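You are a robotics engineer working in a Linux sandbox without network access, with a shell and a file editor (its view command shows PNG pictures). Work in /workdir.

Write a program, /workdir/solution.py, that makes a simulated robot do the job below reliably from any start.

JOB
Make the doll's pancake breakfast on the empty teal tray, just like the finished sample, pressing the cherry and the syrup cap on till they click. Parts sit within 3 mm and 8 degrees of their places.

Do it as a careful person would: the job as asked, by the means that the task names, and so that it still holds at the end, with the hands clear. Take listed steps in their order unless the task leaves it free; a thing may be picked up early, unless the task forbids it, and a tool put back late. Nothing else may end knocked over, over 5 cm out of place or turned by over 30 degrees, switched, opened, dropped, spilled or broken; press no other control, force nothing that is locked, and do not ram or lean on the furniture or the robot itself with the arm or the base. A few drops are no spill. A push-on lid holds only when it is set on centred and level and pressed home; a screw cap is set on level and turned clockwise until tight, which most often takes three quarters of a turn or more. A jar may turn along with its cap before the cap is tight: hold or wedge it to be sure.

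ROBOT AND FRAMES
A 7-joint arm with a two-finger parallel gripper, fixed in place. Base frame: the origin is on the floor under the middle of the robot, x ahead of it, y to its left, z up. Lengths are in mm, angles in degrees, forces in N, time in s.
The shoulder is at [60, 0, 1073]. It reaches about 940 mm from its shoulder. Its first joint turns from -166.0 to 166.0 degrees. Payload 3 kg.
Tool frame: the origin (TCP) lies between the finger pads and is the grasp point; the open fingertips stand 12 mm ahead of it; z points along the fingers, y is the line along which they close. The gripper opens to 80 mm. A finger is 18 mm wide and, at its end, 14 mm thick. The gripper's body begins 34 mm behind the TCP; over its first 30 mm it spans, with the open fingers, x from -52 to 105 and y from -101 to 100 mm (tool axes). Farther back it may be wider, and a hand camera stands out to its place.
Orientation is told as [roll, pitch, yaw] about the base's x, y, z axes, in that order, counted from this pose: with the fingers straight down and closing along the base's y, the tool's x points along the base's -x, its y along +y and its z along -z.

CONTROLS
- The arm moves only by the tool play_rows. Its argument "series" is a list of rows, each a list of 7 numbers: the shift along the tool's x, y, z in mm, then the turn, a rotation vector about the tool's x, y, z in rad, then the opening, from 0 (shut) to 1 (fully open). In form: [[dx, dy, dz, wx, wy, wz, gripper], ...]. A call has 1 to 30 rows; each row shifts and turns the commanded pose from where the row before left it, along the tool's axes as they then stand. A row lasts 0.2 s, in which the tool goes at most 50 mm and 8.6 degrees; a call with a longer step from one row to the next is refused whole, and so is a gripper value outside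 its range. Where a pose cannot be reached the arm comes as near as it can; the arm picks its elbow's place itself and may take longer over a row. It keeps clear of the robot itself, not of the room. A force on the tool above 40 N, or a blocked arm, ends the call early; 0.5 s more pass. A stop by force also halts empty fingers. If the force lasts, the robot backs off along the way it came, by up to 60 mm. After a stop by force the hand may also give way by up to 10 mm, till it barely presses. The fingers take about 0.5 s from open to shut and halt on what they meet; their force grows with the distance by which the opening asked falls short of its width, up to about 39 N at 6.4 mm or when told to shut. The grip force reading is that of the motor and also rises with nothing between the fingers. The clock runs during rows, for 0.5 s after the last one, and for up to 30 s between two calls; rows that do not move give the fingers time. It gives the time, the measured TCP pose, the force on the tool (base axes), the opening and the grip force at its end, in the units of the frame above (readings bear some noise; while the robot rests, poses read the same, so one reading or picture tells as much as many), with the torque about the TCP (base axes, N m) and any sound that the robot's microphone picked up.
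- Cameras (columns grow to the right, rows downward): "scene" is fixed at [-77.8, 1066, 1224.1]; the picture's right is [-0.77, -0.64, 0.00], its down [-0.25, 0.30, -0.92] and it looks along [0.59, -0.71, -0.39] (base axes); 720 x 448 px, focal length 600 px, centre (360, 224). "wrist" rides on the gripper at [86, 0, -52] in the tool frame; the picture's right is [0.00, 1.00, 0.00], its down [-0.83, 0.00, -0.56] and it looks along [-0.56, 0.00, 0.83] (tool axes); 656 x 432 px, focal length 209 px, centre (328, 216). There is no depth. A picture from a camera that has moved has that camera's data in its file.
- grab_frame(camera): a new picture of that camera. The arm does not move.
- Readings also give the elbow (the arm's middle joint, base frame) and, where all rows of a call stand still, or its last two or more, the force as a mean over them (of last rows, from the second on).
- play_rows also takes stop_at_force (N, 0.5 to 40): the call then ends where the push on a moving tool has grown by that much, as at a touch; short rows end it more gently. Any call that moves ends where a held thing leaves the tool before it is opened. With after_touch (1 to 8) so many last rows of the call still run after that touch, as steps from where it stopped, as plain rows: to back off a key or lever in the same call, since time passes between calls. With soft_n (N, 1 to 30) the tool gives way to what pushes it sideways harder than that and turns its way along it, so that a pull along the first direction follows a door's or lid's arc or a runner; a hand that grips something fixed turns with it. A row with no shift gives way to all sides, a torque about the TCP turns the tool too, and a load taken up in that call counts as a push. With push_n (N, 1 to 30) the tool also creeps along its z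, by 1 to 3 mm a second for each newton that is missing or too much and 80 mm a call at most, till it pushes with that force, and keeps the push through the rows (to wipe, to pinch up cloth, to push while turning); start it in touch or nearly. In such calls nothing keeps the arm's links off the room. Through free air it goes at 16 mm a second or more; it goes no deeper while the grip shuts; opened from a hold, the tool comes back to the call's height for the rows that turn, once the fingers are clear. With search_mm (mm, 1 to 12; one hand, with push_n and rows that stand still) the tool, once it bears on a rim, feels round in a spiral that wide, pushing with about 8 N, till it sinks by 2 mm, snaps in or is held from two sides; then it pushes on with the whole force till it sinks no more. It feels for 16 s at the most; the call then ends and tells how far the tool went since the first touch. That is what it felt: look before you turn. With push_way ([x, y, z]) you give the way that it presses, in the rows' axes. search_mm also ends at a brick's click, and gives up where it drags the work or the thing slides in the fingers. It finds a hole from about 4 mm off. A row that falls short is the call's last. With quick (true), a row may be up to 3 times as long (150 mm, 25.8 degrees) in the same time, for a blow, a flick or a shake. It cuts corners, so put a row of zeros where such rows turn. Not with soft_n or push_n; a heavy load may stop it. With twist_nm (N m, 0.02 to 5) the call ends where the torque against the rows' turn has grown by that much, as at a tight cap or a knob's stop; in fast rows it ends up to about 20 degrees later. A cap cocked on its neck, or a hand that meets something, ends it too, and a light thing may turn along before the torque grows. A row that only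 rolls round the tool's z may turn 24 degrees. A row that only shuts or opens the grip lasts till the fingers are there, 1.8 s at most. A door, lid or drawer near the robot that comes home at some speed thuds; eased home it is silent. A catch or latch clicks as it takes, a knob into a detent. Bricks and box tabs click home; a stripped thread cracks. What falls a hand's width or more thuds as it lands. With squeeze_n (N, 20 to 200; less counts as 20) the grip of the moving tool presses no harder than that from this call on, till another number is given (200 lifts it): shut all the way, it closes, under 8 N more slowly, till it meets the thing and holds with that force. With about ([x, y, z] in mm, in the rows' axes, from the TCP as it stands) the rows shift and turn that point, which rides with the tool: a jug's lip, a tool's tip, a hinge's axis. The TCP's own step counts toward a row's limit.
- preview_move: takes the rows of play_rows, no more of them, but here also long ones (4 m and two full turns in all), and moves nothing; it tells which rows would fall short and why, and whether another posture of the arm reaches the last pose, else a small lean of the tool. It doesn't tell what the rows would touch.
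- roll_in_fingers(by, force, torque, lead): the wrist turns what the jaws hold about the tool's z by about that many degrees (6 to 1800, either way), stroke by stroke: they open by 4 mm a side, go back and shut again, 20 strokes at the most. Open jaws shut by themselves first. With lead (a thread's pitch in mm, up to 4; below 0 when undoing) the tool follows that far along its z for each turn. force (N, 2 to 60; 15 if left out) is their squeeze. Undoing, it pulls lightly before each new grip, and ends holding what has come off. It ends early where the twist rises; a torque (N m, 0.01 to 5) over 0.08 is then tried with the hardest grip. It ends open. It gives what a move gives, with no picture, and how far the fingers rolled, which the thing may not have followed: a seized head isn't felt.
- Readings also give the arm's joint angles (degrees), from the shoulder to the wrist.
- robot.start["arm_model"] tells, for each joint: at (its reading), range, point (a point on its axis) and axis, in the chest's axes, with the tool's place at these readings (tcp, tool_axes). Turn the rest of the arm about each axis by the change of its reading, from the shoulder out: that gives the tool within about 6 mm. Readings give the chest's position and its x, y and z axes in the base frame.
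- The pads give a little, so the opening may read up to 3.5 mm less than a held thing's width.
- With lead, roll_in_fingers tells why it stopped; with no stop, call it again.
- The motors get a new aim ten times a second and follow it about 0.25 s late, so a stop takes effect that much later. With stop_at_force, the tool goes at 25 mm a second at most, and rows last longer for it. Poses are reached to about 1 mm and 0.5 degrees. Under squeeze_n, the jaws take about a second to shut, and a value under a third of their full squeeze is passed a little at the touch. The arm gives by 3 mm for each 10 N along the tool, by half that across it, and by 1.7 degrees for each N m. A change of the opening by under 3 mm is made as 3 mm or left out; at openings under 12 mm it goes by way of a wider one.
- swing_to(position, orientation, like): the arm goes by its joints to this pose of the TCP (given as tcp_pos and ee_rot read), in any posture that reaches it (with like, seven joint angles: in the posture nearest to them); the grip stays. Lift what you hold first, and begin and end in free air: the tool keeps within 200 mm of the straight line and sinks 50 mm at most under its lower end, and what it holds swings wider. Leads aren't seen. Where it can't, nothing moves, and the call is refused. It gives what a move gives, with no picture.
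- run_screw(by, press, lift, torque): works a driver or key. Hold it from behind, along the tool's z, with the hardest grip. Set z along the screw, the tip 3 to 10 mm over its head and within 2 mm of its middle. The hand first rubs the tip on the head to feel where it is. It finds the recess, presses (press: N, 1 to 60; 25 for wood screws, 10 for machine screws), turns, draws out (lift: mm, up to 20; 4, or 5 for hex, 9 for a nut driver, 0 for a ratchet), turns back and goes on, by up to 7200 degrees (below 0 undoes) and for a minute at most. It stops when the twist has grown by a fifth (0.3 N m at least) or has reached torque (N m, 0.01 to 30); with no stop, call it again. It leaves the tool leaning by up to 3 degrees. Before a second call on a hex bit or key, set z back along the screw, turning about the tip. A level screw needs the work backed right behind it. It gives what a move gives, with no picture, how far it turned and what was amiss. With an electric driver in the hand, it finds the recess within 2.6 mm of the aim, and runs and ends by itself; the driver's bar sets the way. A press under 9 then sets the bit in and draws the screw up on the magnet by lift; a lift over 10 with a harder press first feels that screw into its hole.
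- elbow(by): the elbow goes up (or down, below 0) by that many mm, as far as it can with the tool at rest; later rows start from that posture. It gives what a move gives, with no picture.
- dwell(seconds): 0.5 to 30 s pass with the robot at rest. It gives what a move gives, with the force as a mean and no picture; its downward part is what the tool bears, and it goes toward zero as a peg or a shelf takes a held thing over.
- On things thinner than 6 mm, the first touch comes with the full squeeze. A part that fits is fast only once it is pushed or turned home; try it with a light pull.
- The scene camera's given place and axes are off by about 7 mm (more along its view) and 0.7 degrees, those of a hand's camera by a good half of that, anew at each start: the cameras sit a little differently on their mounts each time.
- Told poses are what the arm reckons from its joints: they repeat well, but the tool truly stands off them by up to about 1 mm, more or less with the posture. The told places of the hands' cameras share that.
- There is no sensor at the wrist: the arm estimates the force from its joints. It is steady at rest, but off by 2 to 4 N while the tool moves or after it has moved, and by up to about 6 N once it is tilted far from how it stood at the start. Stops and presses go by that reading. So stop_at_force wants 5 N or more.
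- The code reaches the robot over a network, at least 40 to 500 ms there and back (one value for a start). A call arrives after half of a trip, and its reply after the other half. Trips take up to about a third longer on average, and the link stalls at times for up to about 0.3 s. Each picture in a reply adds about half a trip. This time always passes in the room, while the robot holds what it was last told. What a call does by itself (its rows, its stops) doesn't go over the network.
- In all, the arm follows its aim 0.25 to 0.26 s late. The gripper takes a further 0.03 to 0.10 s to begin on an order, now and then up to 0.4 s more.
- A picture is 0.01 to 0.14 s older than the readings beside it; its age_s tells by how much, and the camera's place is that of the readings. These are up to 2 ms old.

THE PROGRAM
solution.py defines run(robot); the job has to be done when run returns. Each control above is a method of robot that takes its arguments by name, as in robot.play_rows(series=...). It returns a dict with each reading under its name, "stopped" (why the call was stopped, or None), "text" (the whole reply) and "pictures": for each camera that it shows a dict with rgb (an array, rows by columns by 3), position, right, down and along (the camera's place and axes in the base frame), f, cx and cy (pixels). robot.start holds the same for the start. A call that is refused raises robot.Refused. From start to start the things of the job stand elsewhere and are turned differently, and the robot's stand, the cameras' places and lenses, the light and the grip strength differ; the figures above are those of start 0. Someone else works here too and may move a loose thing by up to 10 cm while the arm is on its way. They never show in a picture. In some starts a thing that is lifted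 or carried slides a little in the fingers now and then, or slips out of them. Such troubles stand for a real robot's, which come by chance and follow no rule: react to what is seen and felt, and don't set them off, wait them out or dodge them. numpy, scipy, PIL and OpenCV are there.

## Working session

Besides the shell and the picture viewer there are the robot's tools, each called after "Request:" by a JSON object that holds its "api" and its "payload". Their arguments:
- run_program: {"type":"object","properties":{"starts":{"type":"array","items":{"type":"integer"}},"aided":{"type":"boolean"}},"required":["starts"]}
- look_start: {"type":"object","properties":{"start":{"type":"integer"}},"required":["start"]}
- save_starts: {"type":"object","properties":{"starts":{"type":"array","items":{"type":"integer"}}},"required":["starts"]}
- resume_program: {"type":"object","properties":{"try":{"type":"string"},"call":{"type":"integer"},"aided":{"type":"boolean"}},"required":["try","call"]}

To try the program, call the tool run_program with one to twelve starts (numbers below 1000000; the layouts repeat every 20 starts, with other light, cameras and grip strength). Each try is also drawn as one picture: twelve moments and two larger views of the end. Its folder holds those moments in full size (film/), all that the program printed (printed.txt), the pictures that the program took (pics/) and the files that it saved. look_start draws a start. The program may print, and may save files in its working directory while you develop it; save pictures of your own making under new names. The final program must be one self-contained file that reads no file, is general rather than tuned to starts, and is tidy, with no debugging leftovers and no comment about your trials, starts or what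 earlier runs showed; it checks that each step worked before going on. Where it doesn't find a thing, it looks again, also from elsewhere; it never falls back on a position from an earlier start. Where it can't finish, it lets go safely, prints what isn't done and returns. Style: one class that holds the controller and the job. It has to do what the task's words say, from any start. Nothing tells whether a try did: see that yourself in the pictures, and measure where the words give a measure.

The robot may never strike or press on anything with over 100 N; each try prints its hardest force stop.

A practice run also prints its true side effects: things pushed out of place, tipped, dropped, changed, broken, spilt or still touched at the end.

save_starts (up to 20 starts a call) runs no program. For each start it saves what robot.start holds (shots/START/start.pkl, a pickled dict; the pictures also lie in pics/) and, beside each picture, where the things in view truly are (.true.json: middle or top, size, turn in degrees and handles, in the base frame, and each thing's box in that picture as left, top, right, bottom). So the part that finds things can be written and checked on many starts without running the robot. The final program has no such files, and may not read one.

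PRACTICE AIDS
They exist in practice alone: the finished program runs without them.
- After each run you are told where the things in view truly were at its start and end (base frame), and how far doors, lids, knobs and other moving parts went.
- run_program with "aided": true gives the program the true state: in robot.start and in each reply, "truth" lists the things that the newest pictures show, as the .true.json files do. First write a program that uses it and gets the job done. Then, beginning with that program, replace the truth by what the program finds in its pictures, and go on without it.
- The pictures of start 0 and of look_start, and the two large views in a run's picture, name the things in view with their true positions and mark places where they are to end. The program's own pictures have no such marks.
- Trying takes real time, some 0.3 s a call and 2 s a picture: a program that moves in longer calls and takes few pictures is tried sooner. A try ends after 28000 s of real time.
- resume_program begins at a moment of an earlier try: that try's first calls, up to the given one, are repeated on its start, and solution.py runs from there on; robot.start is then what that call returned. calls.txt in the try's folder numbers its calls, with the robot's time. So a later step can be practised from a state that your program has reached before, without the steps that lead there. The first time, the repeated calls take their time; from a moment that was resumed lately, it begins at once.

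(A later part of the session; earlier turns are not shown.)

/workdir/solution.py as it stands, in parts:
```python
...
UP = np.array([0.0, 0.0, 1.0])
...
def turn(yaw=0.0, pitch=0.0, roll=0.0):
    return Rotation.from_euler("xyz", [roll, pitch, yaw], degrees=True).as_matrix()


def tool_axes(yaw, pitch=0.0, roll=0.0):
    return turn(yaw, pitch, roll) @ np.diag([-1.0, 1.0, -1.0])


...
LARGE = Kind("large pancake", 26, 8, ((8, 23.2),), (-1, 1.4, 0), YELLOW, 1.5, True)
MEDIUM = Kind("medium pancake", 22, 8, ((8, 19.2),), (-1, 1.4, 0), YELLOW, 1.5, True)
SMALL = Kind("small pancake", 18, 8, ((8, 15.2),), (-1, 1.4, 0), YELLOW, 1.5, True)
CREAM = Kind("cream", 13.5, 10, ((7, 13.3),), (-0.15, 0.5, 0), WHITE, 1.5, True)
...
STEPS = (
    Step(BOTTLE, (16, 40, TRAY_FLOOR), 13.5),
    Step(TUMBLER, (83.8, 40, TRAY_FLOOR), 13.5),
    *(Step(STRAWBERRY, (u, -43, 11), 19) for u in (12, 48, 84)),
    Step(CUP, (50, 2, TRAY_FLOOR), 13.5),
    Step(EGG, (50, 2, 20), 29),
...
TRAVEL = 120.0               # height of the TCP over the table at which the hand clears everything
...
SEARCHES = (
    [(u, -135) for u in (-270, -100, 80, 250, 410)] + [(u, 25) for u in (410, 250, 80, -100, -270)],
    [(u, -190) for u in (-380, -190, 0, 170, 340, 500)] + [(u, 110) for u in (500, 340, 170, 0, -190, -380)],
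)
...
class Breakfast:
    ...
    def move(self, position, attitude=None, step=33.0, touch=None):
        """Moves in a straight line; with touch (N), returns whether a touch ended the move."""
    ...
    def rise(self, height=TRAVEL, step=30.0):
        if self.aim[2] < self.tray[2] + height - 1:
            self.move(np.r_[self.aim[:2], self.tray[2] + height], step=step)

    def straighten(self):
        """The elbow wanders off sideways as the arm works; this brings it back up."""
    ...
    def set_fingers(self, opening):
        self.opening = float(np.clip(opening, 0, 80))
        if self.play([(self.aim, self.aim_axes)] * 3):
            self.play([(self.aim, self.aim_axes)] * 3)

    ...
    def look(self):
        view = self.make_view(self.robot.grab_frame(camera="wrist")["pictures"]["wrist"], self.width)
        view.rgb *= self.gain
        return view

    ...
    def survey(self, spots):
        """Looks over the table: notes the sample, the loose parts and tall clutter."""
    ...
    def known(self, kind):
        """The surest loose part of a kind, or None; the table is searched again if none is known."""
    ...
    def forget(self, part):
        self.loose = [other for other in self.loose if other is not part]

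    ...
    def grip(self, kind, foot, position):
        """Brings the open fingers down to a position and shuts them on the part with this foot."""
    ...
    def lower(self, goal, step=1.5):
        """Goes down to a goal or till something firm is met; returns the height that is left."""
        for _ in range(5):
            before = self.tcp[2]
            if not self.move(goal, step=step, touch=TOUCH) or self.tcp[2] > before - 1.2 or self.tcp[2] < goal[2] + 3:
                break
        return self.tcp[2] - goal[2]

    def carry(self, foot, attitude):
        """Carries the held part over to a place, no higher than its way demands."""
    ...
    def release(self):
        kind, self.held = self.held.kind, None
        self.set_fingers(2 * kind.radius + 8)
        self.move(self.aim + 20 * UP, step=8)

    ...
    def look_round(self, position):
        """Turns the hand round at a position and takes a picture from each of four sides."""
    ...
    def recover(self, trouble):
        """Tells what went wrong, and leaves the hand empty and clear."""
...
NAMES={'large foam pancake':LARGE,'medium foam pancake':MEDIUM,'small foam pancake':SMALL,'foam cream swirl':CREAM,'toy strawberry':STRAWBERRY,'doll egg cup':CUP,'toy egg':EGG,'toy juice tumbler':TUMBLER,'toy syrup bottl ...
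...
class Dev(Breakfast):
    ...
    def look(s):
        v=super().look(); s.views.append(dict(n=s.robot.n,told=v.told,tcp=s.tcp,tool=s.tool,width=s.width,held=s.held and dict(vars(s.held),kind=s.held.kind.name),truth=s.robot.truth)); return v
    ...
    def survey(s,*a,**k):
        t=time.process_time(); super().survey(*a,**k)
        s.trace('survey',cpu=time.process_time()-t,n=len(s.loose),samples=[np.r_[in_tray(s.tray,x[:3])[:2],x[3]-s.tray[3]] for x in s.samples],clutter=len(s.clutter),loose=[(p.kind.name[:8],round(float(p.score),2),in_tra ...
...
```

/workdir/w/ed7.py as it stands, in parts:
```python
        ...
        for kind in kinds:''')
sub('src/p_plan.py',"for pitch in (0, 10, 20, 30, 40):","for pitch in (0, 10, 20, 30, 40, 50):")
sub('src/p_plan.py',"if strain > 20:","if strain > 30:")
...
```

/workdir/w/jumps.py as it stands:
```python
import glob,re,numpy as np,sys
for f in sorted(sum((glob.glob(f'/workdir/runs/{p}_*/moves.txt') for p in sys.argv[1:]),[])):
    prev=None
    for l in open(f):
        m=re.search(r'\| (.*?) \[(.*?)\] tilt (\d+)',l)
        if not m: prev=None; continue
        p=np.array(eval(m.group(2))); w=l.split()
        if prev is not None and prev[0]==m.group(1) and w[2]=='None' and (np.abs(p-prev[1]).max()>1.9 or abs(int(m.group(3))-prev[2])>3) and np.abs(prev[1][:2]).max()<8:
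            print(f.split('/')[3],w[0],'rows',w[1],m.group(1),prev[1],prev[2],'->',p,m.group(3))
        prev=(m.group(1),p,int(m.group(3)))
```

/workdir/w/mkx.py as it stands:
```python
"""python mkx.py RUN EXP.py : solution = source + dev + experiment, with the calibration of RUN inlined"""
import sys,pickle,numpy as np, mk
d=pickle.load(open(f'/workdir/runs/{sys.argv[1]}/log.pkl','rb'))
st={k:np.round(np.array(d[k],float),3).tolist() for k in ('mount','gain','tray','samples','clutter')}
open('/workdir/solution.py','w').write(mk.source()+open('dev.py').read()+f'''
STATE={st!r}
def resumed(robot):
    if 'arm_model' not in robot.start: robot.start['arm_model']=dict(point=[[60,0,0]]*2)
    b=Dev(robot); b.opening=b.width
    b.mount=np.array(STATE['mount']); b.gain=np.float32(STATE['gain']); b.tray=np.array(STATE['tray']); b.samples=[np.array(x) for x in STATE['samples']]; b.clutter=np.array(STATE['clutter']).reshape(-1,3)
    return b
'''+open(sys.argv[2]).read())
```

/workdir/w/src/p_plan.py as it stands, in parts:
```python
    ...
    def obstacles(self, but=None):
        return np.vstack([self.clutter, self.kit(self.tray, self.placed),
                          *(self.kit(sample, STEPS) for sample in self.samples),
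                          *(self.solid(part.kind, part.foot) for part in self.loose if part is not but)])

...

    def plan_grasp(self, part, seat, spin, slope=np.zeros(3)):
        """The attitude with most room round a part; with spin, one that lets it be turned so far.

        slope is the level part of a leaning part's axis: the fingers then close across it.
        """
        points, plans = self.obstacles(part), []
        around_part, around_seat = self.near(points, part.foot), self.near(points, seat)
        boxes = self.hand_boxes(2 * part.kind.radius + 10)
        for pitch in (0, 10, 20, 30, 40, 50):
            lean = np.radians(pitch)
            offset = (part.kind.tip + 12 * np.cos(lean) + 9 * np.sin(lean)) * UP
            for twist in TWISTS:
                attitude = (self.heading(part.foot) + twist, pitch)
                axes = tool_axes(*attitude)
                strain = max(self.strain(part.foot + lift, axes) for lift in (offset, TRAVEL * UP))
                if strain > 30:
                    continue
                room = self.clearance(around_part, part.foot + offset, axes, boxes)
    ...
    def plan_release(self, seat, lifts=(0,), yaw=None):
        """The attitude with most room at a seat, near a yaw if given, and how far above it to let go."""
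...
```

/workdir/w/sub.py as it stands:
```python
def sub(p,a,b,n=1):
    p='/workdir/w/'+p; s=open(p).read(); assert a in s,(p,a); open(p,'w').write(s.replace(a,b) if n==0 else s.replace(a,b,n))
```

Request:
{"api": "run_program", "payload": {"starts": [6000,6001,6002,6003,6004,6005,6006,6007,6008,6009,6011,6017], "aided": true}}

```text
start 6000: the program ran to its end; ended at 777 s after 444 calls; force stops 0; side effects: none; picture: runs/043_start6000/film.png
truly, at the start (base frame, mm): doll breakfast tray middle [558.0, 474.0, 799.0], turned -45.0 degrees; large foam pancake middle [490.0, 646.0, 764.0], turned -106.0 degrees; large foam pancake middle [628.0, 289.0, 764.0], turned -2.0 degrees; medium foam pancake middle [815.0, 321.0, 764.0], turned -119.0 degrees; medium foam pancake middle [374.0, 487.0, 764.0], turned -23.0 degrees; small foam pancake middle [683.0, 366.0, 764.0], turned -90.0 degrees; small foam pancake middle [488.0, 303.0, 764.0], turned -147.0 degrees; foam cream swirl middle [431.0, 390.0, 765.0], turned 100.0 degrees; toy strawberry middle [404.0, 432.0, 770.0], turned 134.0 degrees; toy strawberry middle [450.0, 563.0, 770.0], turned -163.0 degrees; toy strawberry middle [762.0, 129.0, 770.0], turned 131.0 degrees; doll egg cup middle [678.0, 230.0, 770.0], turned 130.0 degrees; toy egg middle [591.0, 235.0, 771.0], turned -69.0 degrees; toy juice tumbler middle [862.0, 215.0, 776.0], turned 95.0 degrees; toy syrup bottle middle [535.0, 343.0, 781.0], turned 75.0 degrees; toy cherry middle [309.0, 511.0, 768.0], turned 112.0 degrees
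truly, at the end (base frame, mm): doll breakfast tray middle [559.0, 474.0, 799.0], turned -45.0 degrees; large foam pancake middle [520.0, 513.0, 785.0], turned -133.0 degrees; large foam pancake middle [520.0, 513.0, 777.0], turned 45.0 degrees; medium foam pancake middle [519.0, 513.0, 793.0], turned -138.0 degrees; medium foam pancake middle [520.0, 513.0, 801.0], turned -19.0 degrees; small foam pancake middle [520.0, 513.0, 817.0], turned -51.0 degrees; small foam pancake middle [520.0, 514.0, 809.0], turned -107.0 degrees; foam cream swirl middle [520.0, 513.0, 826.0], turned 130.0 degrees; toy strawberry middle [587.0, 385.0, 781.0], turned -21.0 degrees; toy strawberry middle [562.0, 410.0, 781.0], turned 15.0 degrees; toy strawberry middle [537.0, 436.0, 781.0], turned -65.0 degrees; doll egg cup middle [596.0, 441.0, 779.0], turned -166.0 degrees; toy egg middle [596.0, 441.0, 791.0], turned -165.0 degrees; toy juice tumbler middle [646.0, 444.0, 785.0], turned -108.0 degrees; toy syrup bottle middle [599.0, 491.0, 790.0], turned -43.0 degrees; toy cherry middle [520.0, 513.0, 840.0], turned 131.0 degrees
the medium pancake does not show clearly
the cream slipped out
The breakfast is made.
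JUDGE ['cream 0 t180'] 1.3 t=777 pics=113

start 6001: the program ran to its end; ended at 667 s after 397 calls; force stops 0; side effects: none; picture: runs/043_start6001/film.png
truly, at the start (base frame, mm): doll breakfast tray middle [417.0, 545.0, 799.0], turned -45.0 degrees; large foam pancake middle [295.0, 659.0, 764.0], turned -52.0 degrees; large foam pancake middle [641.0, 364.0, 764.0], turned 105.0 degrees; medium foam pancake middle [672.0, 239.0, 764.0], turned -117.0 degrees; medium foam pancake middle [197.0, 562.0, 764.0], turned -46.0 degrees; small foam pancake middle [571.0, 410.0, 764.0], turned -38.0 degrees; small foam pancake middle [395.0, 398.0, 764.0], turned -35.0 degrees; foam cream swirl middle [271.0, 523.0, 765.0], turned 102.0 degrees; toy strawberry middle [522.0, 424.0, 770.0], turned 130.0 degrees; toy strawberry middle [415.0, 345.0, 770.0], turned 28.0 degrees; toy strawberry middle [471.0, 396.0, 770.0], turned -63.0 degrees; doll egg cup middle [592.0, 218.0, 770.0], turned 21.0 degrees; toy egg middle [379.0, 449.0, 771.0], turned 67.0 degrees; toy juice tumbler middle [315.0, 456.0, 776.0], turned 128.0 degrees; toy syrup bottle middle [716.0, 296.0, 781.0], turned -10.0 degrees; toy cherry middle [115.0, 632.0, 768.0], turned -72.0 degrees
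truly, at the end (base frame, mm): doll breakfast tray middle [447.0, 538.0, 799.0], turned -46.0 degrees; large foam pancake middle [408.0, 578.0, 785.0], turned -43.0 degrees; large foam pancake middle [408.0, 578.0, 777.0], turned 152.0 degrees; medium foam pancake middle [408.0, 577.0, 793.0], turned -59.0 degrees; medium foam pancake middle [408.0, 578.0, 801.0], turned -31.0 degrees; small foam pancake middle [408.0, 578.0, 817.0], turned 12.0 degrees; small foam pancake middle [408.0, 578.0, 809.0], turned -20.0 degrees; foam cream swirl middle [408.0, 578.0, 826.0], turned 112.0 degrees; toy strawberry middle [474.0, 448.0, 781.0], turned -46.0 degrees; toy strawberry middle [423.0, 500.0, 781.0], turned 162.0 degrees; toy strawberry middle [449.0, 474.0, 781.0], turned 157.0 degrees; doll egg cup middle [483.0, 504.0, 779.0], turned 85.0 degrees; toy egg middle [482.0, 504.0, 791.0], turned -68.0 degrees; toy juice tumbler middle [533.0, 507.0, 785.0], turned 9.0 degrees; toy syrup bottle middle [486.0, 555.0, 790.0], turned -44.0 degrees; toy cherry middle [408.0, 578.0, 840.0], turned -80.0 degrees
The breakfast is made.
JUDGE [] 1.9 t=667 pics=97

start 6002: the program ran to its end; ended at 864 s after 429 calls; force stops 0; side effects: none; picture: runs/043_start6002/film.png
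truly, at the start (base frame, mm): doll breakfast tray middle [488.0, 333.0, 799.0], turned -45.0 degrees; large foam pancake middle [360.0, 435.0, 764.0], turned -46.0 degrees; large foam pancake middle [701.0, 56.0, 764.0], turned -134.0 degrees; medium foam pancake middle [767.0, 105.0, 764.0], turned -141.0 degrees; medium foam pancake middle [305.0, 316.0, 764.0], turned -75.0 degrees; small foam pancake middle [548.0, 164.0, 764.0], turned 120.0 degrees; small foam pancake middle [433.0, 185.0, 764.0], turned -110.0 degrees; foam cream swirl middle [377.0, 298.0, 765.0], turned 64.0 degrees; toy strawberry middle [377.0, 222.0, 770.0], turned 109.0 degrees; toy strawberry middle [597.0, 140.0, 770.0], turned -43.0 degrees; toy strawberry middle [426.0, 257.0, 770.0], turned -138.0 degrees; doll egg cup middle [636.0, 70.0, 770.0], turned 134.0 degrees; toy egg middle [557.0, 43.0, 771.0], turned -128.0 degrees; toy juice tumbler middle [713.0, 181.0, 776.0], turned -150.0 degrees; toy syrup bottle middle [798.0, 14.0, 781.0], turned -165.0 degrees; toy cherry middle [186.0, 378.0, 768.0], turned -124.0 degrees
truly, at the end (base frame, mm): doll breakfast tray middle [488.0, 333.0, 799.0], turned -45.0 degrees; large foam pancake middle [449.0, 372.0, 785.0], turned -21.0 degrees; large foam pancake middle [449.0, 372.0, 777.0], turned -74.0 degrees; medium foam pancake middle [449.0, 372.0, 801.0], turned -93.0 degrees; medium foam pancake middle [449.0, 372.0, 793.0], turned -43.0 degrees; small foam pancake middle [449.0, 372.0, 817.0], turned -163.0 degrees; small foam pancake middle [450.0, 371.0, 809.0], turned -58.0 degrees; foam cream swirl middle [449.0, 372.0, 826.0], turned 116.0 degrees; toy strawberry middle [466.0, 294.0, 781.0], turned -117.0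 degrees; toy strawberry middle [492.0, 269.0, 781.0], turned -132.0 degrees; toy strawberry middle [517.0, 243.0, 781.0], turned 90.0 degrees; doll egg cup middle [525.0, 299.0, 779.0], turned 14.0 degrees; toy egg middle [525.0, 299.0, 791.0], turned 169.0 degrees; toy juice tumbler middle [576.0, 301.0, 785.0], turned 135.0 degrees; toy syrup bottle middle [528.0, 350.0, 790.0], turned -45.0 degrees; toy cherry middle [449.0, 372.0, 840.0], turned -124.0 degrees
the egg cup does not go onto its seat
The breakfast is made.
JUDGE [] 1.3 t=863 pics=92

start 6003: the program ran to its end; ended at 648 s after 377 calls; force stops 0; side effects: none; picture: runs/043_start6003/film.png
truly, at the start (base frame, mm): doll breakfast tray middle [419.0, 478.0, 799.0], turned -46.0 degrees; large foam pancake middle [285.0, 582.0, 764.0], turned -32.0 degrees; large foam pancake middle [423.0, 299.0, 764.0], turned -25.0 degrees; medium foam pancake middle [578.0, 301.0, 764.0], turned 26.0 degrees; medium foam pancake middle [267.0, 406.0, 764.0], turned 121.0 degrees; small foam pancake middle [701.0, 285.0, 764.0], turned 53.0 degrees; small foam pancake middle [506.0, 323.0, 764.0], turned -132.0 degrees; foam cream swirl middle [351.0, 321.0, 765.0], turned -43.0 degrees; toy strawberry middle [198.0, 461.0, 770.0], turned -90.0 degrees; toy strawberry middle [350.0, 623.0, 770.0], turned -168.0 degrees; toy strawberry middle [556.0, 370.0, 770.0], turned 124.0 degrees; doll egg cup middle [568.0, 145.0, 770.0], turned 90.0 degrees; toy egg middle [716.0, 124.0, 771.0], turned -124.0 degrees; toy juice tumbler middle [493.0, 231.0, 776.0], turned 53.0 degrees; toy syrup bottle middle [645.0, 262.0, 781.0], turned -19.0 degrees; toy cherry middle [335.0, 413.0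, 768.0], turned -26.0 degrees
truly, at the end (base frame, mm): doll breakfast tray middle [419.0, 478.0, 799.0], turned -46.0 degrees; large foam pancake middle [381.0, 518.0, 785.0], turned -22.0 degrees; large foam pancake middle [380.0, 518.0, 777.0], turned 47.0 degrees; medium foam pancake middle [381.0, 518.0, 793.0], turned 76.0 degrees; medium foam pancake middle [380.0, 519.0, 801.0], turned 148.0 degrees; small foam pancake middle [381.0, 518.0, 817.0], turned 118.0 degrees; small foam pancake middle [380.0, 518.0, 809.0], turned -91.0 degrees; foam cream swirl middle [381.0, 518.0, 826.0], turned -21.0 degrees; toy strawberry middle [446.0, 387.0, 781.0], turned 124.0 degrees; toy strawberry middle [421.0, 413.0, 781.0], turned 65.0 degrees; toy strawberry middle [396.0, 439.0, 781.0], turned -90.0 degrees; doll egg cup middle [454.0, 443.0, 779.0], turned 157.0 degrees; toy egg middle [455.0, 443.0, 791.0], turned 149.0 degrees; toy juice tumbler middle [505.0, 445.0, 785.0], turned -35.0 degrees; toy syrup bottle middle [459.0, 494.0, 790.0], turned -49.0 degrees; toy cherry middle [381.0, 518.0, 840.0], turned 19.0 degrees
The breakfast is made.
JUDGE [] 1.6 t=648 pics=89

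start 6004: the program ran to its end; ended at 664 s after 406 calls; force stops 0; side effects: none; picture: runs/043_start6004/film.png
truly, at the start (base frame, mm): doll breakfast tray middle [382.0, 438.0, 799.0], turned -45.0 degrees; large foam pancake middle [300.0, 583.0, 764.0], turned -30.0 degrees; large foam pancake middle [619.0, 45.0, 764.0], turned 35.0 degrees; medium foam pancake middle [377.0, 229.0, 764.0], turned 138.0 degrees; medium foam pancake middle [214.0, 505.0, 764.0], turned 54.0 degrees; small foam pancake middle [517.0, 331.0, 764.0], turned -69.0 degrees; small foam pancake middle [446.0, 172.0, 764.0], turned 36.0 degrees; foam cream swirl middle [198.0, 384.0, 765.0], turned -79.0 degrees; toy strawberry middle [453.0, 271.0, 770.0], turned -35.0 degrees; toy strawberry middle [273.0, 309.0, 770.0], turned 144.0 degrees; toy strawberry middle [253.0, 409.0, 770.0], turned 52.0 degrees; doll egg cup middle [650.0, 257.0, 770.0], turned -177.0 degrees; toy egg middle [683.0, 182.0, 771.0], turned 34.0 degrees; toy juice tumbler middle [547.0, 202.0, 776.0], turned 3.0 degrees; toy syrup bottle middle [678.0, 92.0, 781.0], turned -76.0 degrees; toy cherry middle [145.0, 482.0, 768.0], turned -87.0 degrees
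truly, at the end (base frame, mm): doll breakfast tray middle [382.0, 439.0, 799.0], turned -45.0 degrees; large foam pancake middle [344.0, 477.0, 785.0], turned -14.0 degrees; large foam pancake middle [343.0, 478.0, 777.0], turned 109.0 degrees; medium foam pancake middle [343.0, 478.0, 801.0], turned -168.0 degrees; medium foam pancake middle [343.0, 478.0, 793.0], turned 60.0 degrees; small foam pancake middle [343.0, 478.0, 809.0], turned -24.0 degrees; small foam pancake middle [343.0, 478.0, 817.0], turned 103.0 degrees; foam cream swirl middle [343.0, 478.0, 826.0], turned -75.0 degrees; toy strawberry middle [359.0, 400.0, 781.0], turned 115.0 degrees; toy strawberry middle [385.0, 374.0, 781.0], turned -2.0 degrees; toy strawberry middle [411.0, 349.0, 781.0], turned -93.0 degrees; doll egg cup middle [419.0, 406.0, 779.0], turned 142.0 degrees; toy egg middle [418.0, 404.0, 791.0], turned -59.0 degrees; toy juice tumbler middle [469.0, 408.0, 785.0], turned -180.0 degrees; toy syrup bottle middle [422.0, 456.0, 790.0], turned -45.0 degrees; toy cherry middle [343.0, 478.0, 840.0], turned -80.0 degrees
the tumbler does not go onto its seat
The breakfast is made.
JUDGE [] 1.3 t=664 pics=92

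start 6005: the program ran to its end; ended at 782 s after 414 calls; force stops 0; side effects: none; picture: runs/043_start6005/film.png
truly, at the start (base frame, mm): doll breakfast tray middle [577.0, 457.0, 799.0], turned -45.0 degrees; large foam pancake middle [454.0, 404.0, 764.0], turned -66.0 degrees; large foam pancake middle [584.0, 254.0, 764.0], turned -50.0 degrees; medium foam pancake middle [722.0, 196.0, 764.0], turned -125.0 degrees; medium foam pancake middle [436.0, 549.0, 764.0], turned 0.0 degrees; small foam pancake middle [876.0, 251.0, 764.0], turned -84.0 degrees; small foam pancake middle [816.0, 76.0, 764.0], turned -14.0 degrees; foam cream swirl middle [486.0, 613.0, 765.0], turned -72.0 degrees; toy strawberry middle [497.0, 304.0, 770.0], turned 166.0 degrees; toy strawberry middle [687.0, 354.0, 770.0], turned -28.0 degrees; toy strawberry middle [544.0, 340.0, 770.0], turned -31.0 degrees; doll egg cup middle [854.0, 163.0, 770.0], turned 121.0 degrees; toy egg middle [715.0, 280.0, 771.0], turned 80.0 degrees; toy juice tumbler middle [758.0, 113.0, 776.0], turned 179.0 degrees; toy syrup bottle middle [648.0, 321.0, 781.0], turned -91.0 degrees; toy cherry middle [407.0, 473.0, 768.0], turned 34.0 degrees
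truly, at the end (base frame, mm): doll breakfast tray middle [577.0, 457.0, 799.0], turned -45.0 degrees; large foam pancake middle [538.0, 496.0, 777.0], turned -40.0 degrees; large foam pancake middle [539.0, 496.0, 785.0], turned 8.0 degrees; medium foam pancake middle [539.0, 496.0, 793.0], turned -65.0 degrees; medium foam pancake middle [538.0, 496.0, 801.0], turned 14.0 degrees; small foam pancake middle [539.0, 496.0, 817.0], turned -128.0 degrees; small foam pancake middle [539.0, 496.0, 809.0], turned 61.0 degrees; foam cream swirl middle [539.0, 496.0, 826.0], turned -91.0 degrees; toy strawberry middle [555.0, 418.0, 781.0], turned -49.0 degrees; toy strawberry middle [607.0, 367.0, 781.0], turned 167.0 degrees; toy strawberry middle [581.0, 393.0, 781.0], turned -164.0 degrees; doll egg cup middle [615.0, 423.0, 779.0], turned -57.0 degrees; toy egg middle [615.0, 422.0, 791.0], turned -20.0 degrees; toy juice tumbler middle [665.0, 426.0, 785.0], turned 105.0 degrees; toy syrup bottle middle [618.0, 475.0, 790.0], turned -47.0 degrees; toy cherry middle [538.0, 496.0, 840.0], turned 86.0 degrees
the tumbler does not show clearly
The breakfast is made.
JUDGE [] 1.8 t=781 pics=101

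start 6006: the program ran to its end; ended at 715 s after 383 calls; force stops 0; side effects: none; picture: runs/043_start6006/film.png
truly, at the start (base frame, mm): doll breakfast tray middle [577.0, 471.0, 799.0], turned -45.0 degrees; large foam pancake middle [417.0, 556.0, 764.0], turned -45.0 degrees; large foam pancake middle [748.0, 187.0, 764.0], turned -45.0 degrees; medium foam pancake middle [766.0, 279.0, 764.0], turned -114.0 degrees; medium foam pancake middle [415.0, 409.0, 764.0], turned -44.0 degrees; small foam pancake middle [878.0, 244.0, 764.0], turned 39.0 degrees; small foam pancake middle [689.0, 339.0, 764.0], turned -99.0 degrees; foam cream swirl middle [516.0, 370.0, 765.0], turned 55.0 degrees; toy strawberry middle [642.0, 290.0, 770.0], turned -8.0 degrees; toy strawberry middle [510.0, 600.0, 770.0], turned -14.0 degrees; toy strawberry middle [683.0, 228.0, 770.0], turned -44.0 degrees; doll egg cup middle [535.0, 273.0, 770.0], turned 32.0 degrees; toy egg middle [483.0, 285.0, 771.0], turned 101.0 degrees; toy juice tumbler middle [896.0, 182.0, 776.0], turned -34.0 degrees; toy syrup bottle middle [700.0, 149.0, 781.0], turned -168.0 degrees; toy cherry middle [464.0, 619.0, 768.0], turned -171.0 degrees
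truly, at the end (base frame, mm): doll breakfast tray middle [577.0, 471.0, 799.0], turned -45.0 degrees; large foam pancake middle [538.0, 510.0, 777.0], turned -20.0 degrees; large foam pancake middle [538.0, 509.0, 785.0], turned 20.0 degrees; medium foam pancake middle [538.0, 510.0, 793.0], turned -53.0 degrees; medium foam pancake middle [538.0, 510.0, 801.0], turned -26.0 degrees; small foam pancake middle [538.0, 509.0, 817.0], turned -15.0 degrees; small foam pancake middle [538.0, 510.0, 809.0], turned -45.0 degrees; foam cream swirl middle [538.0, 510.0, 826.0], turned 99.0 degrees; toy strawberry middle [607.0, 381.0, 781.0], turned -155.0 degrees; toy strawberry middle [556.0, 431.0, 781.0], turned -114.0 degrees; toy strawberry middle [580.0, 406.0, 781.0], turned -163.0 degrees; doll egg cup middle [615.0, 437.0, 779.0], turned -15.0 degrees; toy egg middle [615.0, 436.0, 791.0], turned -10.0 degrees; toy juice tumbler middle [665.0, 440.0, 785.0], turned 85.0 degrees; toy syrup bottle middle [617.0, 489.0, 790.0], turned -45.0 degrees; toy cherry middle [538.0, 510.0, 840.0], turned 172.0 degrees
The breakfast is made.
JUDGE [] 1.6 t=714 pics=89

start 6007: the program ran to its end; ended at 772 s after 420 calls; force stops 0; side effects: none; picture: runs/043_start6007/film.png
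truly, at the start (base frame, mm): doll breakfast tray middle [453.0, 438.0, 799.0], turned -45.0 degrees; large foam pancake middle [335.0, 557.0, 764.0], turned -88.0 degrees; large foam pancake middle [426.0, 300.0, 764.0], turned -48.0 degrees; medium foam pancake middle [672.0, 228.0, 764.0], turned 20.0 degrees; medium foam pancake middle [258.0, 471.0, 764.0], turned -38.0 degrees; small foam pancake middle [762.0, 186.0, 764.0], turned -21.0 degrees; small foam pancake middle [587.0, 127.0, 764.0], turned 70.0 degrees; foam cream swirl middle [368.0, 369.0, 765.0], turned -38.0 degrees; toy strawberry middle [561.0, 184.0, 770.0], turned 46.0 degrees; toy strawberry middle [494.0, 202.0, 770.0], turned 15.0 degrees; toy strawberry middle [546.0, 273.0, 770.0], turned 42.0 degrees; doll egg cup middle [305.0, 366.0, 770.0], turned 56.0 degrees; toy egg middle [471.0, 242.0, 771.0], turned -92.0 degrees; toy juice tumbler middle [621.0, 340.0, 776.0], turned -151.0 degrees; toy syrup bottle middle [636.0, 86.0, 781.0], turned -54.0 degrees; toy cherry middle [413.0, 601.0, 768.0], turned 111.0 degrees
truly, at the end (base frame, mm): doll breakfast tray middle [492.0, 401.0, 799.0], turned -45.0 degrees; large foam pancake middle [452.0, 439.0, 785.0], turned -70.0 degrees; large foam pancake middle [452.0, 440.0, 777.0], turned 1.0 degrees; medium foam pancake middle [453.0, 440.0, 793.0], turned 69.0 degrees; medium foam pancake middle [453.0, 439.0, 801.0], turned -27.0 degrees; small foam pancake middle [452.0, 440.0, 809.0], turned 49.0 degrees; small foam pancake middle [452.0, 440.0, 817.0], turned 137.0 degrees; foam cream swirl middle [452.0, 439.0, 826.0], turned 13.0 degrees; toy strawberry middle [521.0, 311.0, 781.0], turned -83.0 degrees; toy strawberry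 middle [496.0, 336.0, 781.0], turned -108.0 degrees; toy strawberry middle [470.0, 362.0, 781.0], turned 177.0 degrees; doll egg cup middle [529.0, 366.0, 779.0], turned -17.0 degrees; toy egg middle [529.0, 365.0, 791.0], turned 170.0 degrees; toy juice tumbler middle [580.0, 370.0, 785.0], turned 67.0 degrees; toy syrup bottle middle [532.0, 417.0, 790.0], turned -43.0 degrees; toy cherry middle [453.0, 439.0, 840.0], turned 63.0 degrees
the syrup bottle does not go onto its seat
The breakfast is made.
JUDGE [] 2.1 t=772 pics=102

start 6008: the program ran to its end; ended at 686 s after 409 calls; force stops 0; side effects: none; picture: runs/043_start6008/film.png
truly, at the start (base frame, mm): doll breakfast tray middle [495.0, 389.0, 799.0], turned -42.0 degrees; large foam pancake middle [392.0, 544.0, 764.0], turned -73.0 degrees; large foam pancake middle [516.0, 191.0, 764.0], turned -45.0 degrees; medium foam pancake middle [755.0, 125.0, 764.0], turned -148.0 degrees; medium foam pancake middle [275.0, 418.0, 764.0], turned -6.0 degrees; small foam pancake middle [698.0, 189.0, 764.0], turned -152.0 degrees; small foam pancake middle [768.0, 228.0, 764.0], turned 156.0 degrees; foam cream swirl middle [472.0, 239.0, 765.0], turned 109.0 degrees; toy strawberry middle [585.0, 279.0, 770.0], turned -48.0 degrees; toy strawberry middle [656.0, 284.0, 770.0], turned 36.0 degrees; toy strawberry middle [381.0, 267.0, 770.0], turned -179.0 degrees; doll egg cup middle [638.0, 34.0, 770.0], turned -48.0 degrees; toy egg middle [415.0, 333.0, 771.0], turned 73.0 degrees; toy juice tumbler middle [725.0, 52.0, 776.0], turned -42.0 degrees; toy syrup bottle middle [582.0, 166.0, 781.0], turned -157.0 degrees; toy cherry middle [359.0, 319.0, 768.0], turned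 -165.0 degrees
truly, at the end (base frame, mm): doll breakfast tray middle [496.0, 390.0, 799.0], turned -43.0 degrees; large foam pancake middle [455.0, 427.0, 785.0], turned -66.0 degrees; large foam pancake middle [455.0, 427.0, 777.0], turned 15.0 degrees; medium foam pancake middle [455.0, 427.0, 801.0], turned -72.0 degrees; medium foam pancake middle [455.0, 427.0, 793.0], turned 14.0 degrees; small foam pancake middle [455.0, 427.0, 809.0], turned -89.0 degrees; small foam pancake middle [455.0, 427.0, 817.0], turned -134.0 degrees; foam cream swirl middle [455.0, 427.0, 826.0], turned 165.0 degrees; toy strawberry middle [529.0, 302.0, 781.0], turned 127.0 degrees; toy strawberry middle [502.0, 326.0, 781.0], turned -82.0 degrees; toy strawberry middle [476.0, 351.0, 781.0], turned -38.0 degrees; doll egg cup middle [534.0, 357.0, 779.0], turned -110.0 degrees; toy egg middle [534.0, 358.0, 791.0], turned -26.0 degrees; toy juice tumbler middle [585.0, 363.0, 785.0], turned -102.0 degrees; toy syrup bottle middle [535.0, 409.0, 790.0], turned -41.0 degrees; toy cherry middle [455.0, 427.0, 840.0], turned -128.0 degrees
the egg cup does not go onto its seat
The breakfast is made.
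JUDGE [] 1.4 t=686 pics=92

start 6009: the program ran to its end; ended at 692 s after 372 calls; force stops 0; side effects: none; picture: runs/043_start6009/film.png
truly, at the start (base frame, mm): doll breakfast tray middle [488.0, 403.0, 799.0], turned -45.0 degrees; large foam pancake middle [300.0, 430.0, 764.0], turned -65.0 degrees; large foam pancake middle [810.0, 163.0, 764.0], turned -72.0 degrees; medium foam pancake middle [616.0, 254.0, 764.0], turned 43.0 degrees; medium foam pancake middle [375.0, 281.0, 764.0], turned -102.0 degrees; small foam pancake middle [722.0, 41.0, 764.0], turned 147.0 degrees; small foam pancake middle [474.0, 213.0, 764.0], turned 19.0 degrees; foam cream swirl middle [351.0, 365.0, 765.0], turned -83.0 degrees; toy strawberry middle [539.0, 192.0, 770.0], turned -136.0 degrees; toy strawberry middle [446.0, 295.0, 770.0], turned -20.0 degrees; toy strawberry middle [649.0, 216.0, 770.0], turned -22.0 degrees; doll egg cup middle [594.0, 105.0, 770.0], turned -23.0 degrees; toy egg middle [661.0, 131.0, 771.0], turned 67.0 degrees; toy juice tumbler middle [593.0, 193.0, 776.0], turned -134.0 degrees; toy syrup bottle middle [693.0, 266.0, 781.0], turned 64.0 degrees; toy cherry middle [184.0, 523.0, 768.0], turned 93.0 degrees
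truly, at the end (base frame, mm): doll breakfast tray middle [488.0, 403.0, 799.0], turned -45.0 degrees; large foam pancake middle [449.0, 442.0, 785.0], turned -46.0 degrees; large foam pancake middle [449.0, 442.0, 777.0], turned -9.0 degrees; medium foam pancake middle [449.0, 442.0, 801.0], turned 98.0 degrees; medium foam pancake middle [449.0, 442.0, 793.0], turned -66.0 degrees; small foam pancake middle [449.0, 442.0, 809.0], turned -137.0 degrees; small foam pancake middle [449.0, 442.0, 817.0], turned 76.0 degrees; foam cream swirl middle [449.0, 442.0, 826.0], turned -56.0 degrees; toy strawberry middle [492.0, 338.0, 781.0], turned 105.0 degrees; toy strawberry middle [517.0, 313.0, 781.0], turned -159.0 degrees; toy strawberry middle [465.0, 364.0, 781.0], turned 115.0 degrees; doll egg cup middle [525.0, 369.0, 779.0], turned -50.0 degrees; toy egg middle [525.0, 369.0, 791.0], turned -21.0 degrees; toy juice tumbler middle [576.0, 372.0, 785.0], turned 148.0 degrees; toy syrup bottle middle [528.0, 420.0, 790.0], turned -40.0 degrees; toy cherry middle [449.0, 442.0, 840.0], turned 98.0 degrees
The breakfast is made.
JUDGE [] 1.1 t=692 pics=89

start 6011: the program ran to its end; ended at 754 s after 410 calls; force stops 0; side effects: none; picture: runs/043_start6011/film.png
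truly, at the start (base frame, mm): doll breakfast tray middle [348.0, 463.0, 799.0], turned -44.0 degrees; large foam pancake middle [288.0, 623.0, 764.0], turned 139.0 degrees; large foam pancake middle [481.0, 208.0, 764.0], turned 123.0 degrees; medium foam pancake middle [565.0, 114.0, 764.0], turned 150.0 degrees; medium foam pancake middle [129.0, 473.0, 764.0], turned 131.0 degrees; small foam pancake middle [495.0, 366.0, 764.0], turned -34.0 degrees; small foam pancake middle [439.0, 330.0, 764.0], turned 47.0 degrees; foam cream swirl middle [310.0, 265.0, 765.0], turned 119.0 degrees; toy strawberry middle [240.0, 383.0, 770.0], turned 165.0 degrees; toy strawberry middle [388.0, 285.0, 770.0], turned -93.0 degrees; toy strawberry middle [306.0, 373.0, 770.0], turned 36.0 degrees; doll egg cup middle [546.0, 187.0, 770.0], turned -125.0 degrees; toy egg middle [498.0, 276.0, 771.0], turned 168.0 degrees; toy juice tumbler middle [567.0, 321.0, 776.0], turned 103.0 degrees; toy syrup bottle middle [468.0, 134.0, 781.0], turned 126.0 degrees; toy cherry middle [196.0, 437.0, 768.0], turned 6.0 degrees
truly, at the end (base frame, mm): doll breakfast tray middle [347.0, 463.0, 799.0], turned -44.0 degrees; large foam pancake middle [308.0, 501.0, 785.0], turned 165.0 degrees; large foam pancake middle [308.0, 502.0, 777.0], turned 179.0 degrees; medium foam pancake middle [308.0, 502.0, 793.0], turned -138.0 degrees; medium foam pancake middle [308.0, 501.0, 801.0], turned 133.0 degrees; small foam pancake middle [308.0, 501.0, 817.0], turned 6.0 degrees; small foam pancake middle [308.0, 501.0, 809.0], turned 71.0 degrees; foam cream swirl middle [308.0, 501.0, 826.0], turned 154.0 degrees; toy strawberry middle [378.0, 373.0, 781.0], turned 67.0 degrees; toy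 strawberry middle [326.0, 425.0, 781.0], turned 49.0 degrees; toy strawberry middle [351.0, 399.0, 781.0], turned -64.0 degrees; doll egg cup middle [384.0, 430.0, 779.0], turned -164.0 degrees; toy egg middle [384.0, 430.0, 791.0], turned 58.0 degrees; toy juice tumbler middle [435.0, 434.0, 785.0], turned 9.0 degrees; toy syrup bottle middle [386.0, 481.0, 790.0], turned -41.0 degrees; toy cherry middle [308.0, 502.0, 840.0], turned 43.0 degrees
the bottle's label faces the wrong way
the strawberry does not show clearly
The breakfast is made.
JUDGE [] 1.4 t=754 pics=99

start 6017: the program ran to its end; ended at 642 s after 376 calls; force stops 0; side effects: none; picture: runs/043_start6017/film.png
truly, at the start (base frame, mm): doll breakfast tray middle [488.0, 474.0, 799.0], turned -45.0 degrees; large foam pancake middle [336.0, 434.0, 764.0], turned -132.0 degrees; large foam pancake middle [742.0, 276.0, 764.0], turned -144.0 degrees; medium foam pancake middle [830.0, 201.0, 764.0], turned 55.0 degrees; medium foam pancake middle [285.0, 484.0, 764.0], turned -47.0 degrees; small foam pancake middle [752.0, 125.0, 764.0], turned 18.0 degrees; small foam pancake middle [566.0, 190.0, 764.0], turned -76.0 degrees; foam cream swirl middle [355.0, 361.0, 765.0], turned 40.0 degrees; toy strawberry middle [457.0, 355.0, 770.0], turned 163.0 degrees; toy strawberry middle [522.0, 270.0, 770.0], turned -177.0 degrees; toy strawberry middle [496.0, 332.0, 770.0], turned 168.0 degrees; doll egg cup middle [642.0, 185.0, 770.0], turned -23.0 degrees; toy egg middle [704.0, 189.0, 771.0], turned 44.0 degrees; toy juice tumbler middle [667.0, 320.0, 776.0], turned 104.0 degrees; toy syrup bottle middle [638.0, 247.0, 781.0], turned 37.0 degrees; toy cherry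 middle [332.0, 525.0, 768.0], turned 101.0 degrees
truly, at the end (base frame, mm): doll breakfast tray middle [488.0, 474.0, 799.0], turned -45.0 degrees; large foam pancake middle [449.0, 513.0, 785.0], turned -106.0 degrees; large foam pancake middle [449.0, 513.0, 777.0], turned -84.0 degrees; medium foam pancake middle [449.0, 513.0, 801.0], turned 45.0 degrees; medium foam pancake middle [449.0, 513.0, 793.0], turned -31.0 degrees; small foam pancake middle [449.0, 513.0, 809.0], turned 83.0 degrees; small foam pancake middle [449.0, 513.0, 817.0], turned -17.0 degrees; foam cream swirl middle [449.0, 512.0, 826.0], turned 74.0 degrees; toy strawberry middle [492.0, 410.0, 781.0], turned 89.0 degrees; toy strawberry middle [466.0, 435.0, 781.0], turned -36.0 degrees; toy strawberry middle [517.0, 385.0, 781.0], turned 30.0 degrees; doll egg cup middle [525.0, 440.0, 779.0], turned -57.0 degrees; toy egg middle [524.0, 439.0, 791.0], turned -49.0 degrees; toy juice tumbler middle [575.0, 444.0, 785.0], turned 17.0 degrees; toy syrup bottle middle [528.0, 492.0, 790.0], turned -50.0 degrees; toy cherry middle [449.0, 513.0, 840.0], turned 110.0 degrees
The breakfast is made.
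JUDGE [] 1.3 t=642 pics=89
```

```bash
cd /workdir/runs/043_start6000; grep -n -B4 -A10 "slipped" trace.txt | cut -c1-250; n=$(grep -n "left the tool" moves.txt | head -1 | cut -d: -f1); sed -n "$((n-3)),$((n+1))p" moves.txt | cut -c1-260; cd ../../w; python jumps.py 043
```

```text
90-[350 p88 t613] check off=[-0.3,-0.0,-0.0] score=0.81 marks=141 clicked=False
91-[350 p88 t613] grasp kind=cream at=[431.3,390.0,759.6] score=0.80 room=22.94 att=(91.40,0)
92-[355 p90 t618] near foot=[430.9,390.2,759.7] kind=cream scores=(0.96,0.92)
93-[359 p90 t626] picked yaw=None foot=[-0.0,-0.0,13.0] w=17.80
94:[361 p90 t629] trouble text=the cream slipped out
95-[382 p100 t658] survey cpu=23.77 n=3 samples=([-331.0,20.7,0.5]) clutter=24 loose=((syrup ca,0.94,[262,-46]),(cherry,0.73,[-202,-150]),(cream,0.59,[-19,-116]))
96-[382 p100 t658] grasp kind=cream at=[462.9,405.2,759.6] score=0.59 room=28.57 att=(60.16,0)
97-[388 p102 t693] near foot=[463.4,405.3,759.6] kind=cream scores=(0.52,0.31)
98-[392 p102 t700] picked yaw=None foot=[0.1,0.0,13.2] w=19.00
99-[395 p103 t705] hover step=cream plan={cost=-8.58 room=2.18 lift=1.00 attitude=(128.15,0)} tray=[0.1,0.6,0.2,0.0] marks=134
100-[398 p103 t711] down left=10.77 clicked=False
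101-[402 p104 t715] check off=[1.3,-0.5,0.0] score=0.48 marks=139 clicked=False
102-[402 p104 t715] grasp kind=cherry at=[309.7,510.9,759.6] score=0.73 room=41.48 att=(108.94,0)
103-[407 p106 t721] near foot=[310.1,511.4,759.7] kind=cherry scores=(0.90,0.98)
104-[411 p106 t728] picked yaw=None foot=[0.6,0.0,13.9] w=16.80
358 7 6.0 623.8 [430.4, 390.1, 772.7] [0.0, 0.0, 91.3] [-1.3, -1.2, 0.6] 37.0 0.0 q -2.7  None  [] 
359 3 None 625.8 [430.4, 390.1, 772.7] [0.0, 0.0, 91.3] [-1.4, -1.1, 0.4] 17.8 21.6 q -2.7  None  [] 
360 8 None 628.1 [430.6, 390.0, 865.1] [0.0, 0.0, 91.3] [0.6, -1.0, -0.7] 17.8 21.2 q -3.0  None  [] | cream [0.0,-0.4,7.1] tilt 0 yaw 101.0
361 7 None 629.1 [468.7, 442.5, 865.8] [0.1, 0.1, 107.2] [-0.4, -1.6, 0.2] 0.0 5.2 q -1.6  stopped in row 3: the held thing left the tool; the commanded pose is now the measured one  [] | cream [32.7,17.0,100.9] tilt 180 yaw 58.0
362 2 None 630.1 [468.5, 442.6, 878.9] [0.1, 0.1, 107.2] [0.8, -0.6, 0.1] 0.0 5.2 q -1.5  None  [] 
043_start6000 361 rows 7 cream [ 0.  -0.4  7.1] 0 -> [ 32.7  17.  100.9] 180
043_start6002 136 rows 21 strawberry [ 0.2 -0.2  1.8] 0 -> [ 0.6 -0.5  5. ] 0
043_start6002 389 rows 13 cherry [-0.2  0.7  4.9] 0 -> [-0.3  0.1  4.7] 6
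043_start6006 99 rows 15 strawberry [-3.   0.8  3.8] 0 -> [-1.7 -1.3  3.8] 0
043_start6006 140 rows 26 strawberry [-0.8  1.5  1.8] 0 -> [ 1.3 -0.2  2.9] 0
043_start6006 182 rows 19 egg [-1.1  0.7  9.3] 0 -> [ 0.9 -0.3  9.2] 0
043_start6007 162 rows 24 strawberry [0.7 0.8 4. ] 0 -> [ 0.6 -1.1  3.7] 0
043_start6011 124 rows 23 strawberry [1.1 1.  2.7] 0 -> [ 0.3 -1.4  2.9] 0
043_start6011 150 rows 16 strawberry [0.5 1.2 2.5] 0 -> [ 0.4 -1.1  2. ] 0
043_start6011 212 rows 25 egg [0.2 0.9 8.5] 1 -> [ 2.  -1.1  9.2] 1
043_start6017 139 rows 22 strawberry [ 0.2 -1.1  2.3] 0 -> [-0.9  1.2  2.7] 0
043_start6017 179 rows 25 egg [ 1.1 -0.8  8.5] 2 -> [-1.   0.   8.8] 2
```

```bash
cd /workdir/w; cp -r src src_v6; python - <<'E'
from sub import sub
f='src/p_plan.py'
sub(f,'def plan_grasp(self, part, seat, spin, slope=np.zeros(3)):','def plan_grasp(self, part, seat, spin, slope=np.zeros(3), pitches=range(0, 51, 10)):')
sub(f,'for pitch in (0, 10, 20, 30, 40, 50):','for pitch in pitches:')
sub(f,'lean = np.radians(pitch)','lean = np.radians(abs(pitch))')
E
cat > x12.py <<'E'
def run(robot):
    b=resumed(robot); N=7
    b.cleared=[np.r_[p,760.] for p in ((295,356),(417,266),(256,448),(747,166),(475,107),(668,256),(545,247))]
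    b.placed=list(STEPS[:N]); b.survey(SEARCHES[0])
    def truth(kind,p):
        return min([t for t in b.robot.truth if NAMES.get(t['name']) is kind],key=lambda t:np.linalg.norm(t['centre']-p))
    def over(part,loose):
        kind=part.kind; r=kind.radius
        plan=b.plan_grasp(part,part.foot,None,pitches=[-30])
        b.opening=2*r+10; b.rise(); b.straighten(); b.move(np.r_[part.foot[:2],b.aim[2]],plan.attitude)
        b.grip(kind,part.foot,part.foot+plan.offset); b.forget(part); b.cleared.append(part.foot.copy())
        b.held.pitch=50; b.held.foot=b.held.foot+kind.height/2*b.tool[2]-(r+1)*tool_axes(0,50)[2]
        points=b.obstacles()
        spot=max(b.cleared,key=lambda spot: min(110,np.linalg.norm((points-spot)[:,:2],axis=1).min())-0.3*max(0,abs(np.linalg.norm((spot-b.shoulder)[:2])-550)-90)-0.02*np.linalg.norm(spot-b.tcp))
        att=b.plan_release(spot).attitude
        b.carry(spot+22*UP,att); left=b.lower(spot-tool_axes(*att)@b.held.foot-2.5*UP)
        b.set_fingers(2*r-loose); t0=truth(kind,b.tcp)['tilt']
        b.move(b.aim+turn(att[0])@[0.8*r,0,-0.15*r-1],step=2); t1=truth(kind,b.tcp)['tilt']
        b.release(); b.rise(); b.look(); t=truth(kind,b.tcp)
        print(kind.name,loose,round(left,1),t0,t1,t['tilt'],np.round((t['centre']-spot)@turn(att[0])),round(plan.room),flush=True)
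        part=SimpleNamespace(kind=kind,foot=np.r_[t['centre'][:2],b.tray[2]],score=1.0,views=[]); b.loose.append(part)
        b.straighten(); b.look_round(np.r_[part.foot[:2]+[20,-25],b.tray[2]+TRAVEL])
        return part
    try:
        for kind in (SMALL,CREAM,LARGE,MEDIUM):
            part=b.known(kind)
            for loose in (4,6):
                try: part=over(part,loose)
                except Trouble as e: print(e); b.held=None; b.set_fingers(70); b.recover(e); break
    finally:
        pickle.dump(dict(views=b.views,mount=b.mount,gain=b.gain,tray=b.tray,samples=b.samples,clutter=b.clutter),open('log.pkl','wb'))
E
python mkx.py 038_start5010 x12.py; python -m py_compile ../solution.py
```

```text
(no output)
```

Request:
{"api": "resume_program", "payload": {"try": "038_start5010", "call": 197, "aided": true}}

```text
start 5010: the program crashed; ended at 636 s after 119 calls; force stops 0; side effects: none; picture: runs/044_start5010/film.png
truly, at the start (base frame, mm): doll breakfast tray middle [411.0, 406.0, 799.0], turned -46.0 degrees; large foam pancake middle [308.0, 527.0, 764.0], turned -125.0 degrees; large foam pancake middle [447.0, 202.0, 764.0], turned -19.0 degrees; medium foam pancake middle [608.0, 199.0, 764.0], turned -28.0 degrees; medium foam pancake middle [339.0, 309.0, 764.0], turned -66.0 degrees; small foam pancake middle [555.0, 124.0, 764.0], turned -70.0 degrees; small foam pancake middle [564.0, 324.0, 764.0], turned 91.0 degrees; foam cream swirl middle [237.0, 368.0, 765.0], turned 118.0 degrees; toy strawberry middle [295.0, 356.0, 770.0], turned -105.0 degrees; toy strawberry middle [417.0, 266.0, 770.0], turned 66.0 degrees; toy strawberry middle [256.0, 448.0, 770.0], turned 37.0 degrees; doll egg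 cup middle [747.0, 166.0, 770.0], turned 11.0 degrees; toy egg middle [475.0, 107.0, 771.0], turned -69.0 degrees; toy juice tumbler middle [668.0, 256.0, 776.0], turned -65.0 degrees; toy syrup bottle middle [545.0, 247.0, 781.0], turned 177.0 degrees; toy cherry middle [302.0, 258.0, 768.0], turned -48.0 degrees
truly, at the end (base frame, mm): doll breakfast tray middle [411.0, 406.0, 799.0], turned -46.0 degrees; large foam pancake middle [308.0, 527.0, 764.0], turned -125.0 degrees; large foam pancake middle [450.0, 142.0, 764.0], turned -161.0 degrees; medium foam pancake middle [608.0, 199.0, 764.0], turned -28.0 degrees; medium foam pancake middle [339.0, 309.0, 764.0], turned -66.0 degrees; small foam pancake middle [731.0, 201.0, 764.0], turned 40.0 degrees; small foam pancake middle [564.0, 324.0, 764.0], turned 91.0 degrees; foam cream swirl middle [247.0, 354.0, 765.0], turned 32.0 degrees; toy strawberry middle [414.0, 342.0, 781.0], turned 105.0 degrees; toy strawberry middle [388.0, 367.0, 781.0], turned -155.0 degrees; toy strawberry middle [439.0, 315.0, 781.0], turned -124.0 degrees; doll egg cup middle [448.0, 371.0, 779.0], turned 81.0 degrees; toy egg middle [448.0, 372.0, 791.0], turned -165.0 degrees; toy juice tumbler middle [499.0, 373.0, 785.0], turned -148.0 degrees; toy syrup bottle middle [451.0, 422.0, 790.0], turned -48.0 degrees; toy cherry middle [302.0, 258.0, 768.0], turned -48.0 degrees
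small pancake 4 0.8 0 0 0 [-20.  -0.   4.] 20
small pancake 6 0.6 0 0 0 [-19.  -0.   4.] 25
cream 4 2.7 0 0 0 [-15.  -2.   5.] 47
the arm was held up (out of reach)
the arm was held up (out of reach)
the arm met something
the arm met something
Traceback (most recent call last):
  File "solution.py", line 1351, in run
    try: part=over(part,loose)
              ~~~~^^^^^^^^^^^^
  File "solution.py", line 1339, in over
    b.carry(spot+22*UP,att); left=b.lower(spot-tool_axes(*att)@b.held.foot-2.5*UP)
    ~~~~~~~^^^^^^^^^^^^^^^^
  File "solution.py", line 910, in carry
    self.move(np.r_[goal[:2], height], attitude, step=30)
    ~~~~~~~~~^^^^^^^^^^^^^^^^^^^^^^^^^^^^^^^^^^^^^^^^^^^^
  File "solution.py", line 254, in move
    raise Trouble("the arm met something")
<run_path>.Trouble: the arm met something

During handling of the above exception, another exception occurred:

Traceback (most recent call last):
  File "solution.py", line 1352, in run
    except Trouble as e: print(e); b.held=None; b.set_fingers(70); b.recover(e); break
                                                                   ~~~~~~~~~^^^
  File "solution.py", line 1183, in recover
    return self.rise()
           ~~~~~~~~~^^
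  File "solution.py", line 261, in rise
    self.move(np.r_[self.aim[:2], self.tray[2] + height], step=step)
    ~~~~~~~~~^^^^^^^^^^^^^^^^^^^^^^^^^^^^^^^^^^^^^^^^^^^^^^^^^^^^^^^
  File "solution.py", line 245, in move
    stopped = self.play((poses + poses[-1:])[:30], **options)
  File "solution.py", line 228, in play
    reply = self.robot.play_rows(series=rows, squeeze_n=SQUEEZE, **options)
  File "solution.py", line 1255, in f
    o=getattr(s.r,k)(**kw); s.n+=1; s.truth=o.get('truth',s.truth); s.pics+=k=='grab_frame'; s.clock=o.get('clock',s.clock)
Refused: row 1 steps farther than a row can; nothing moved
```

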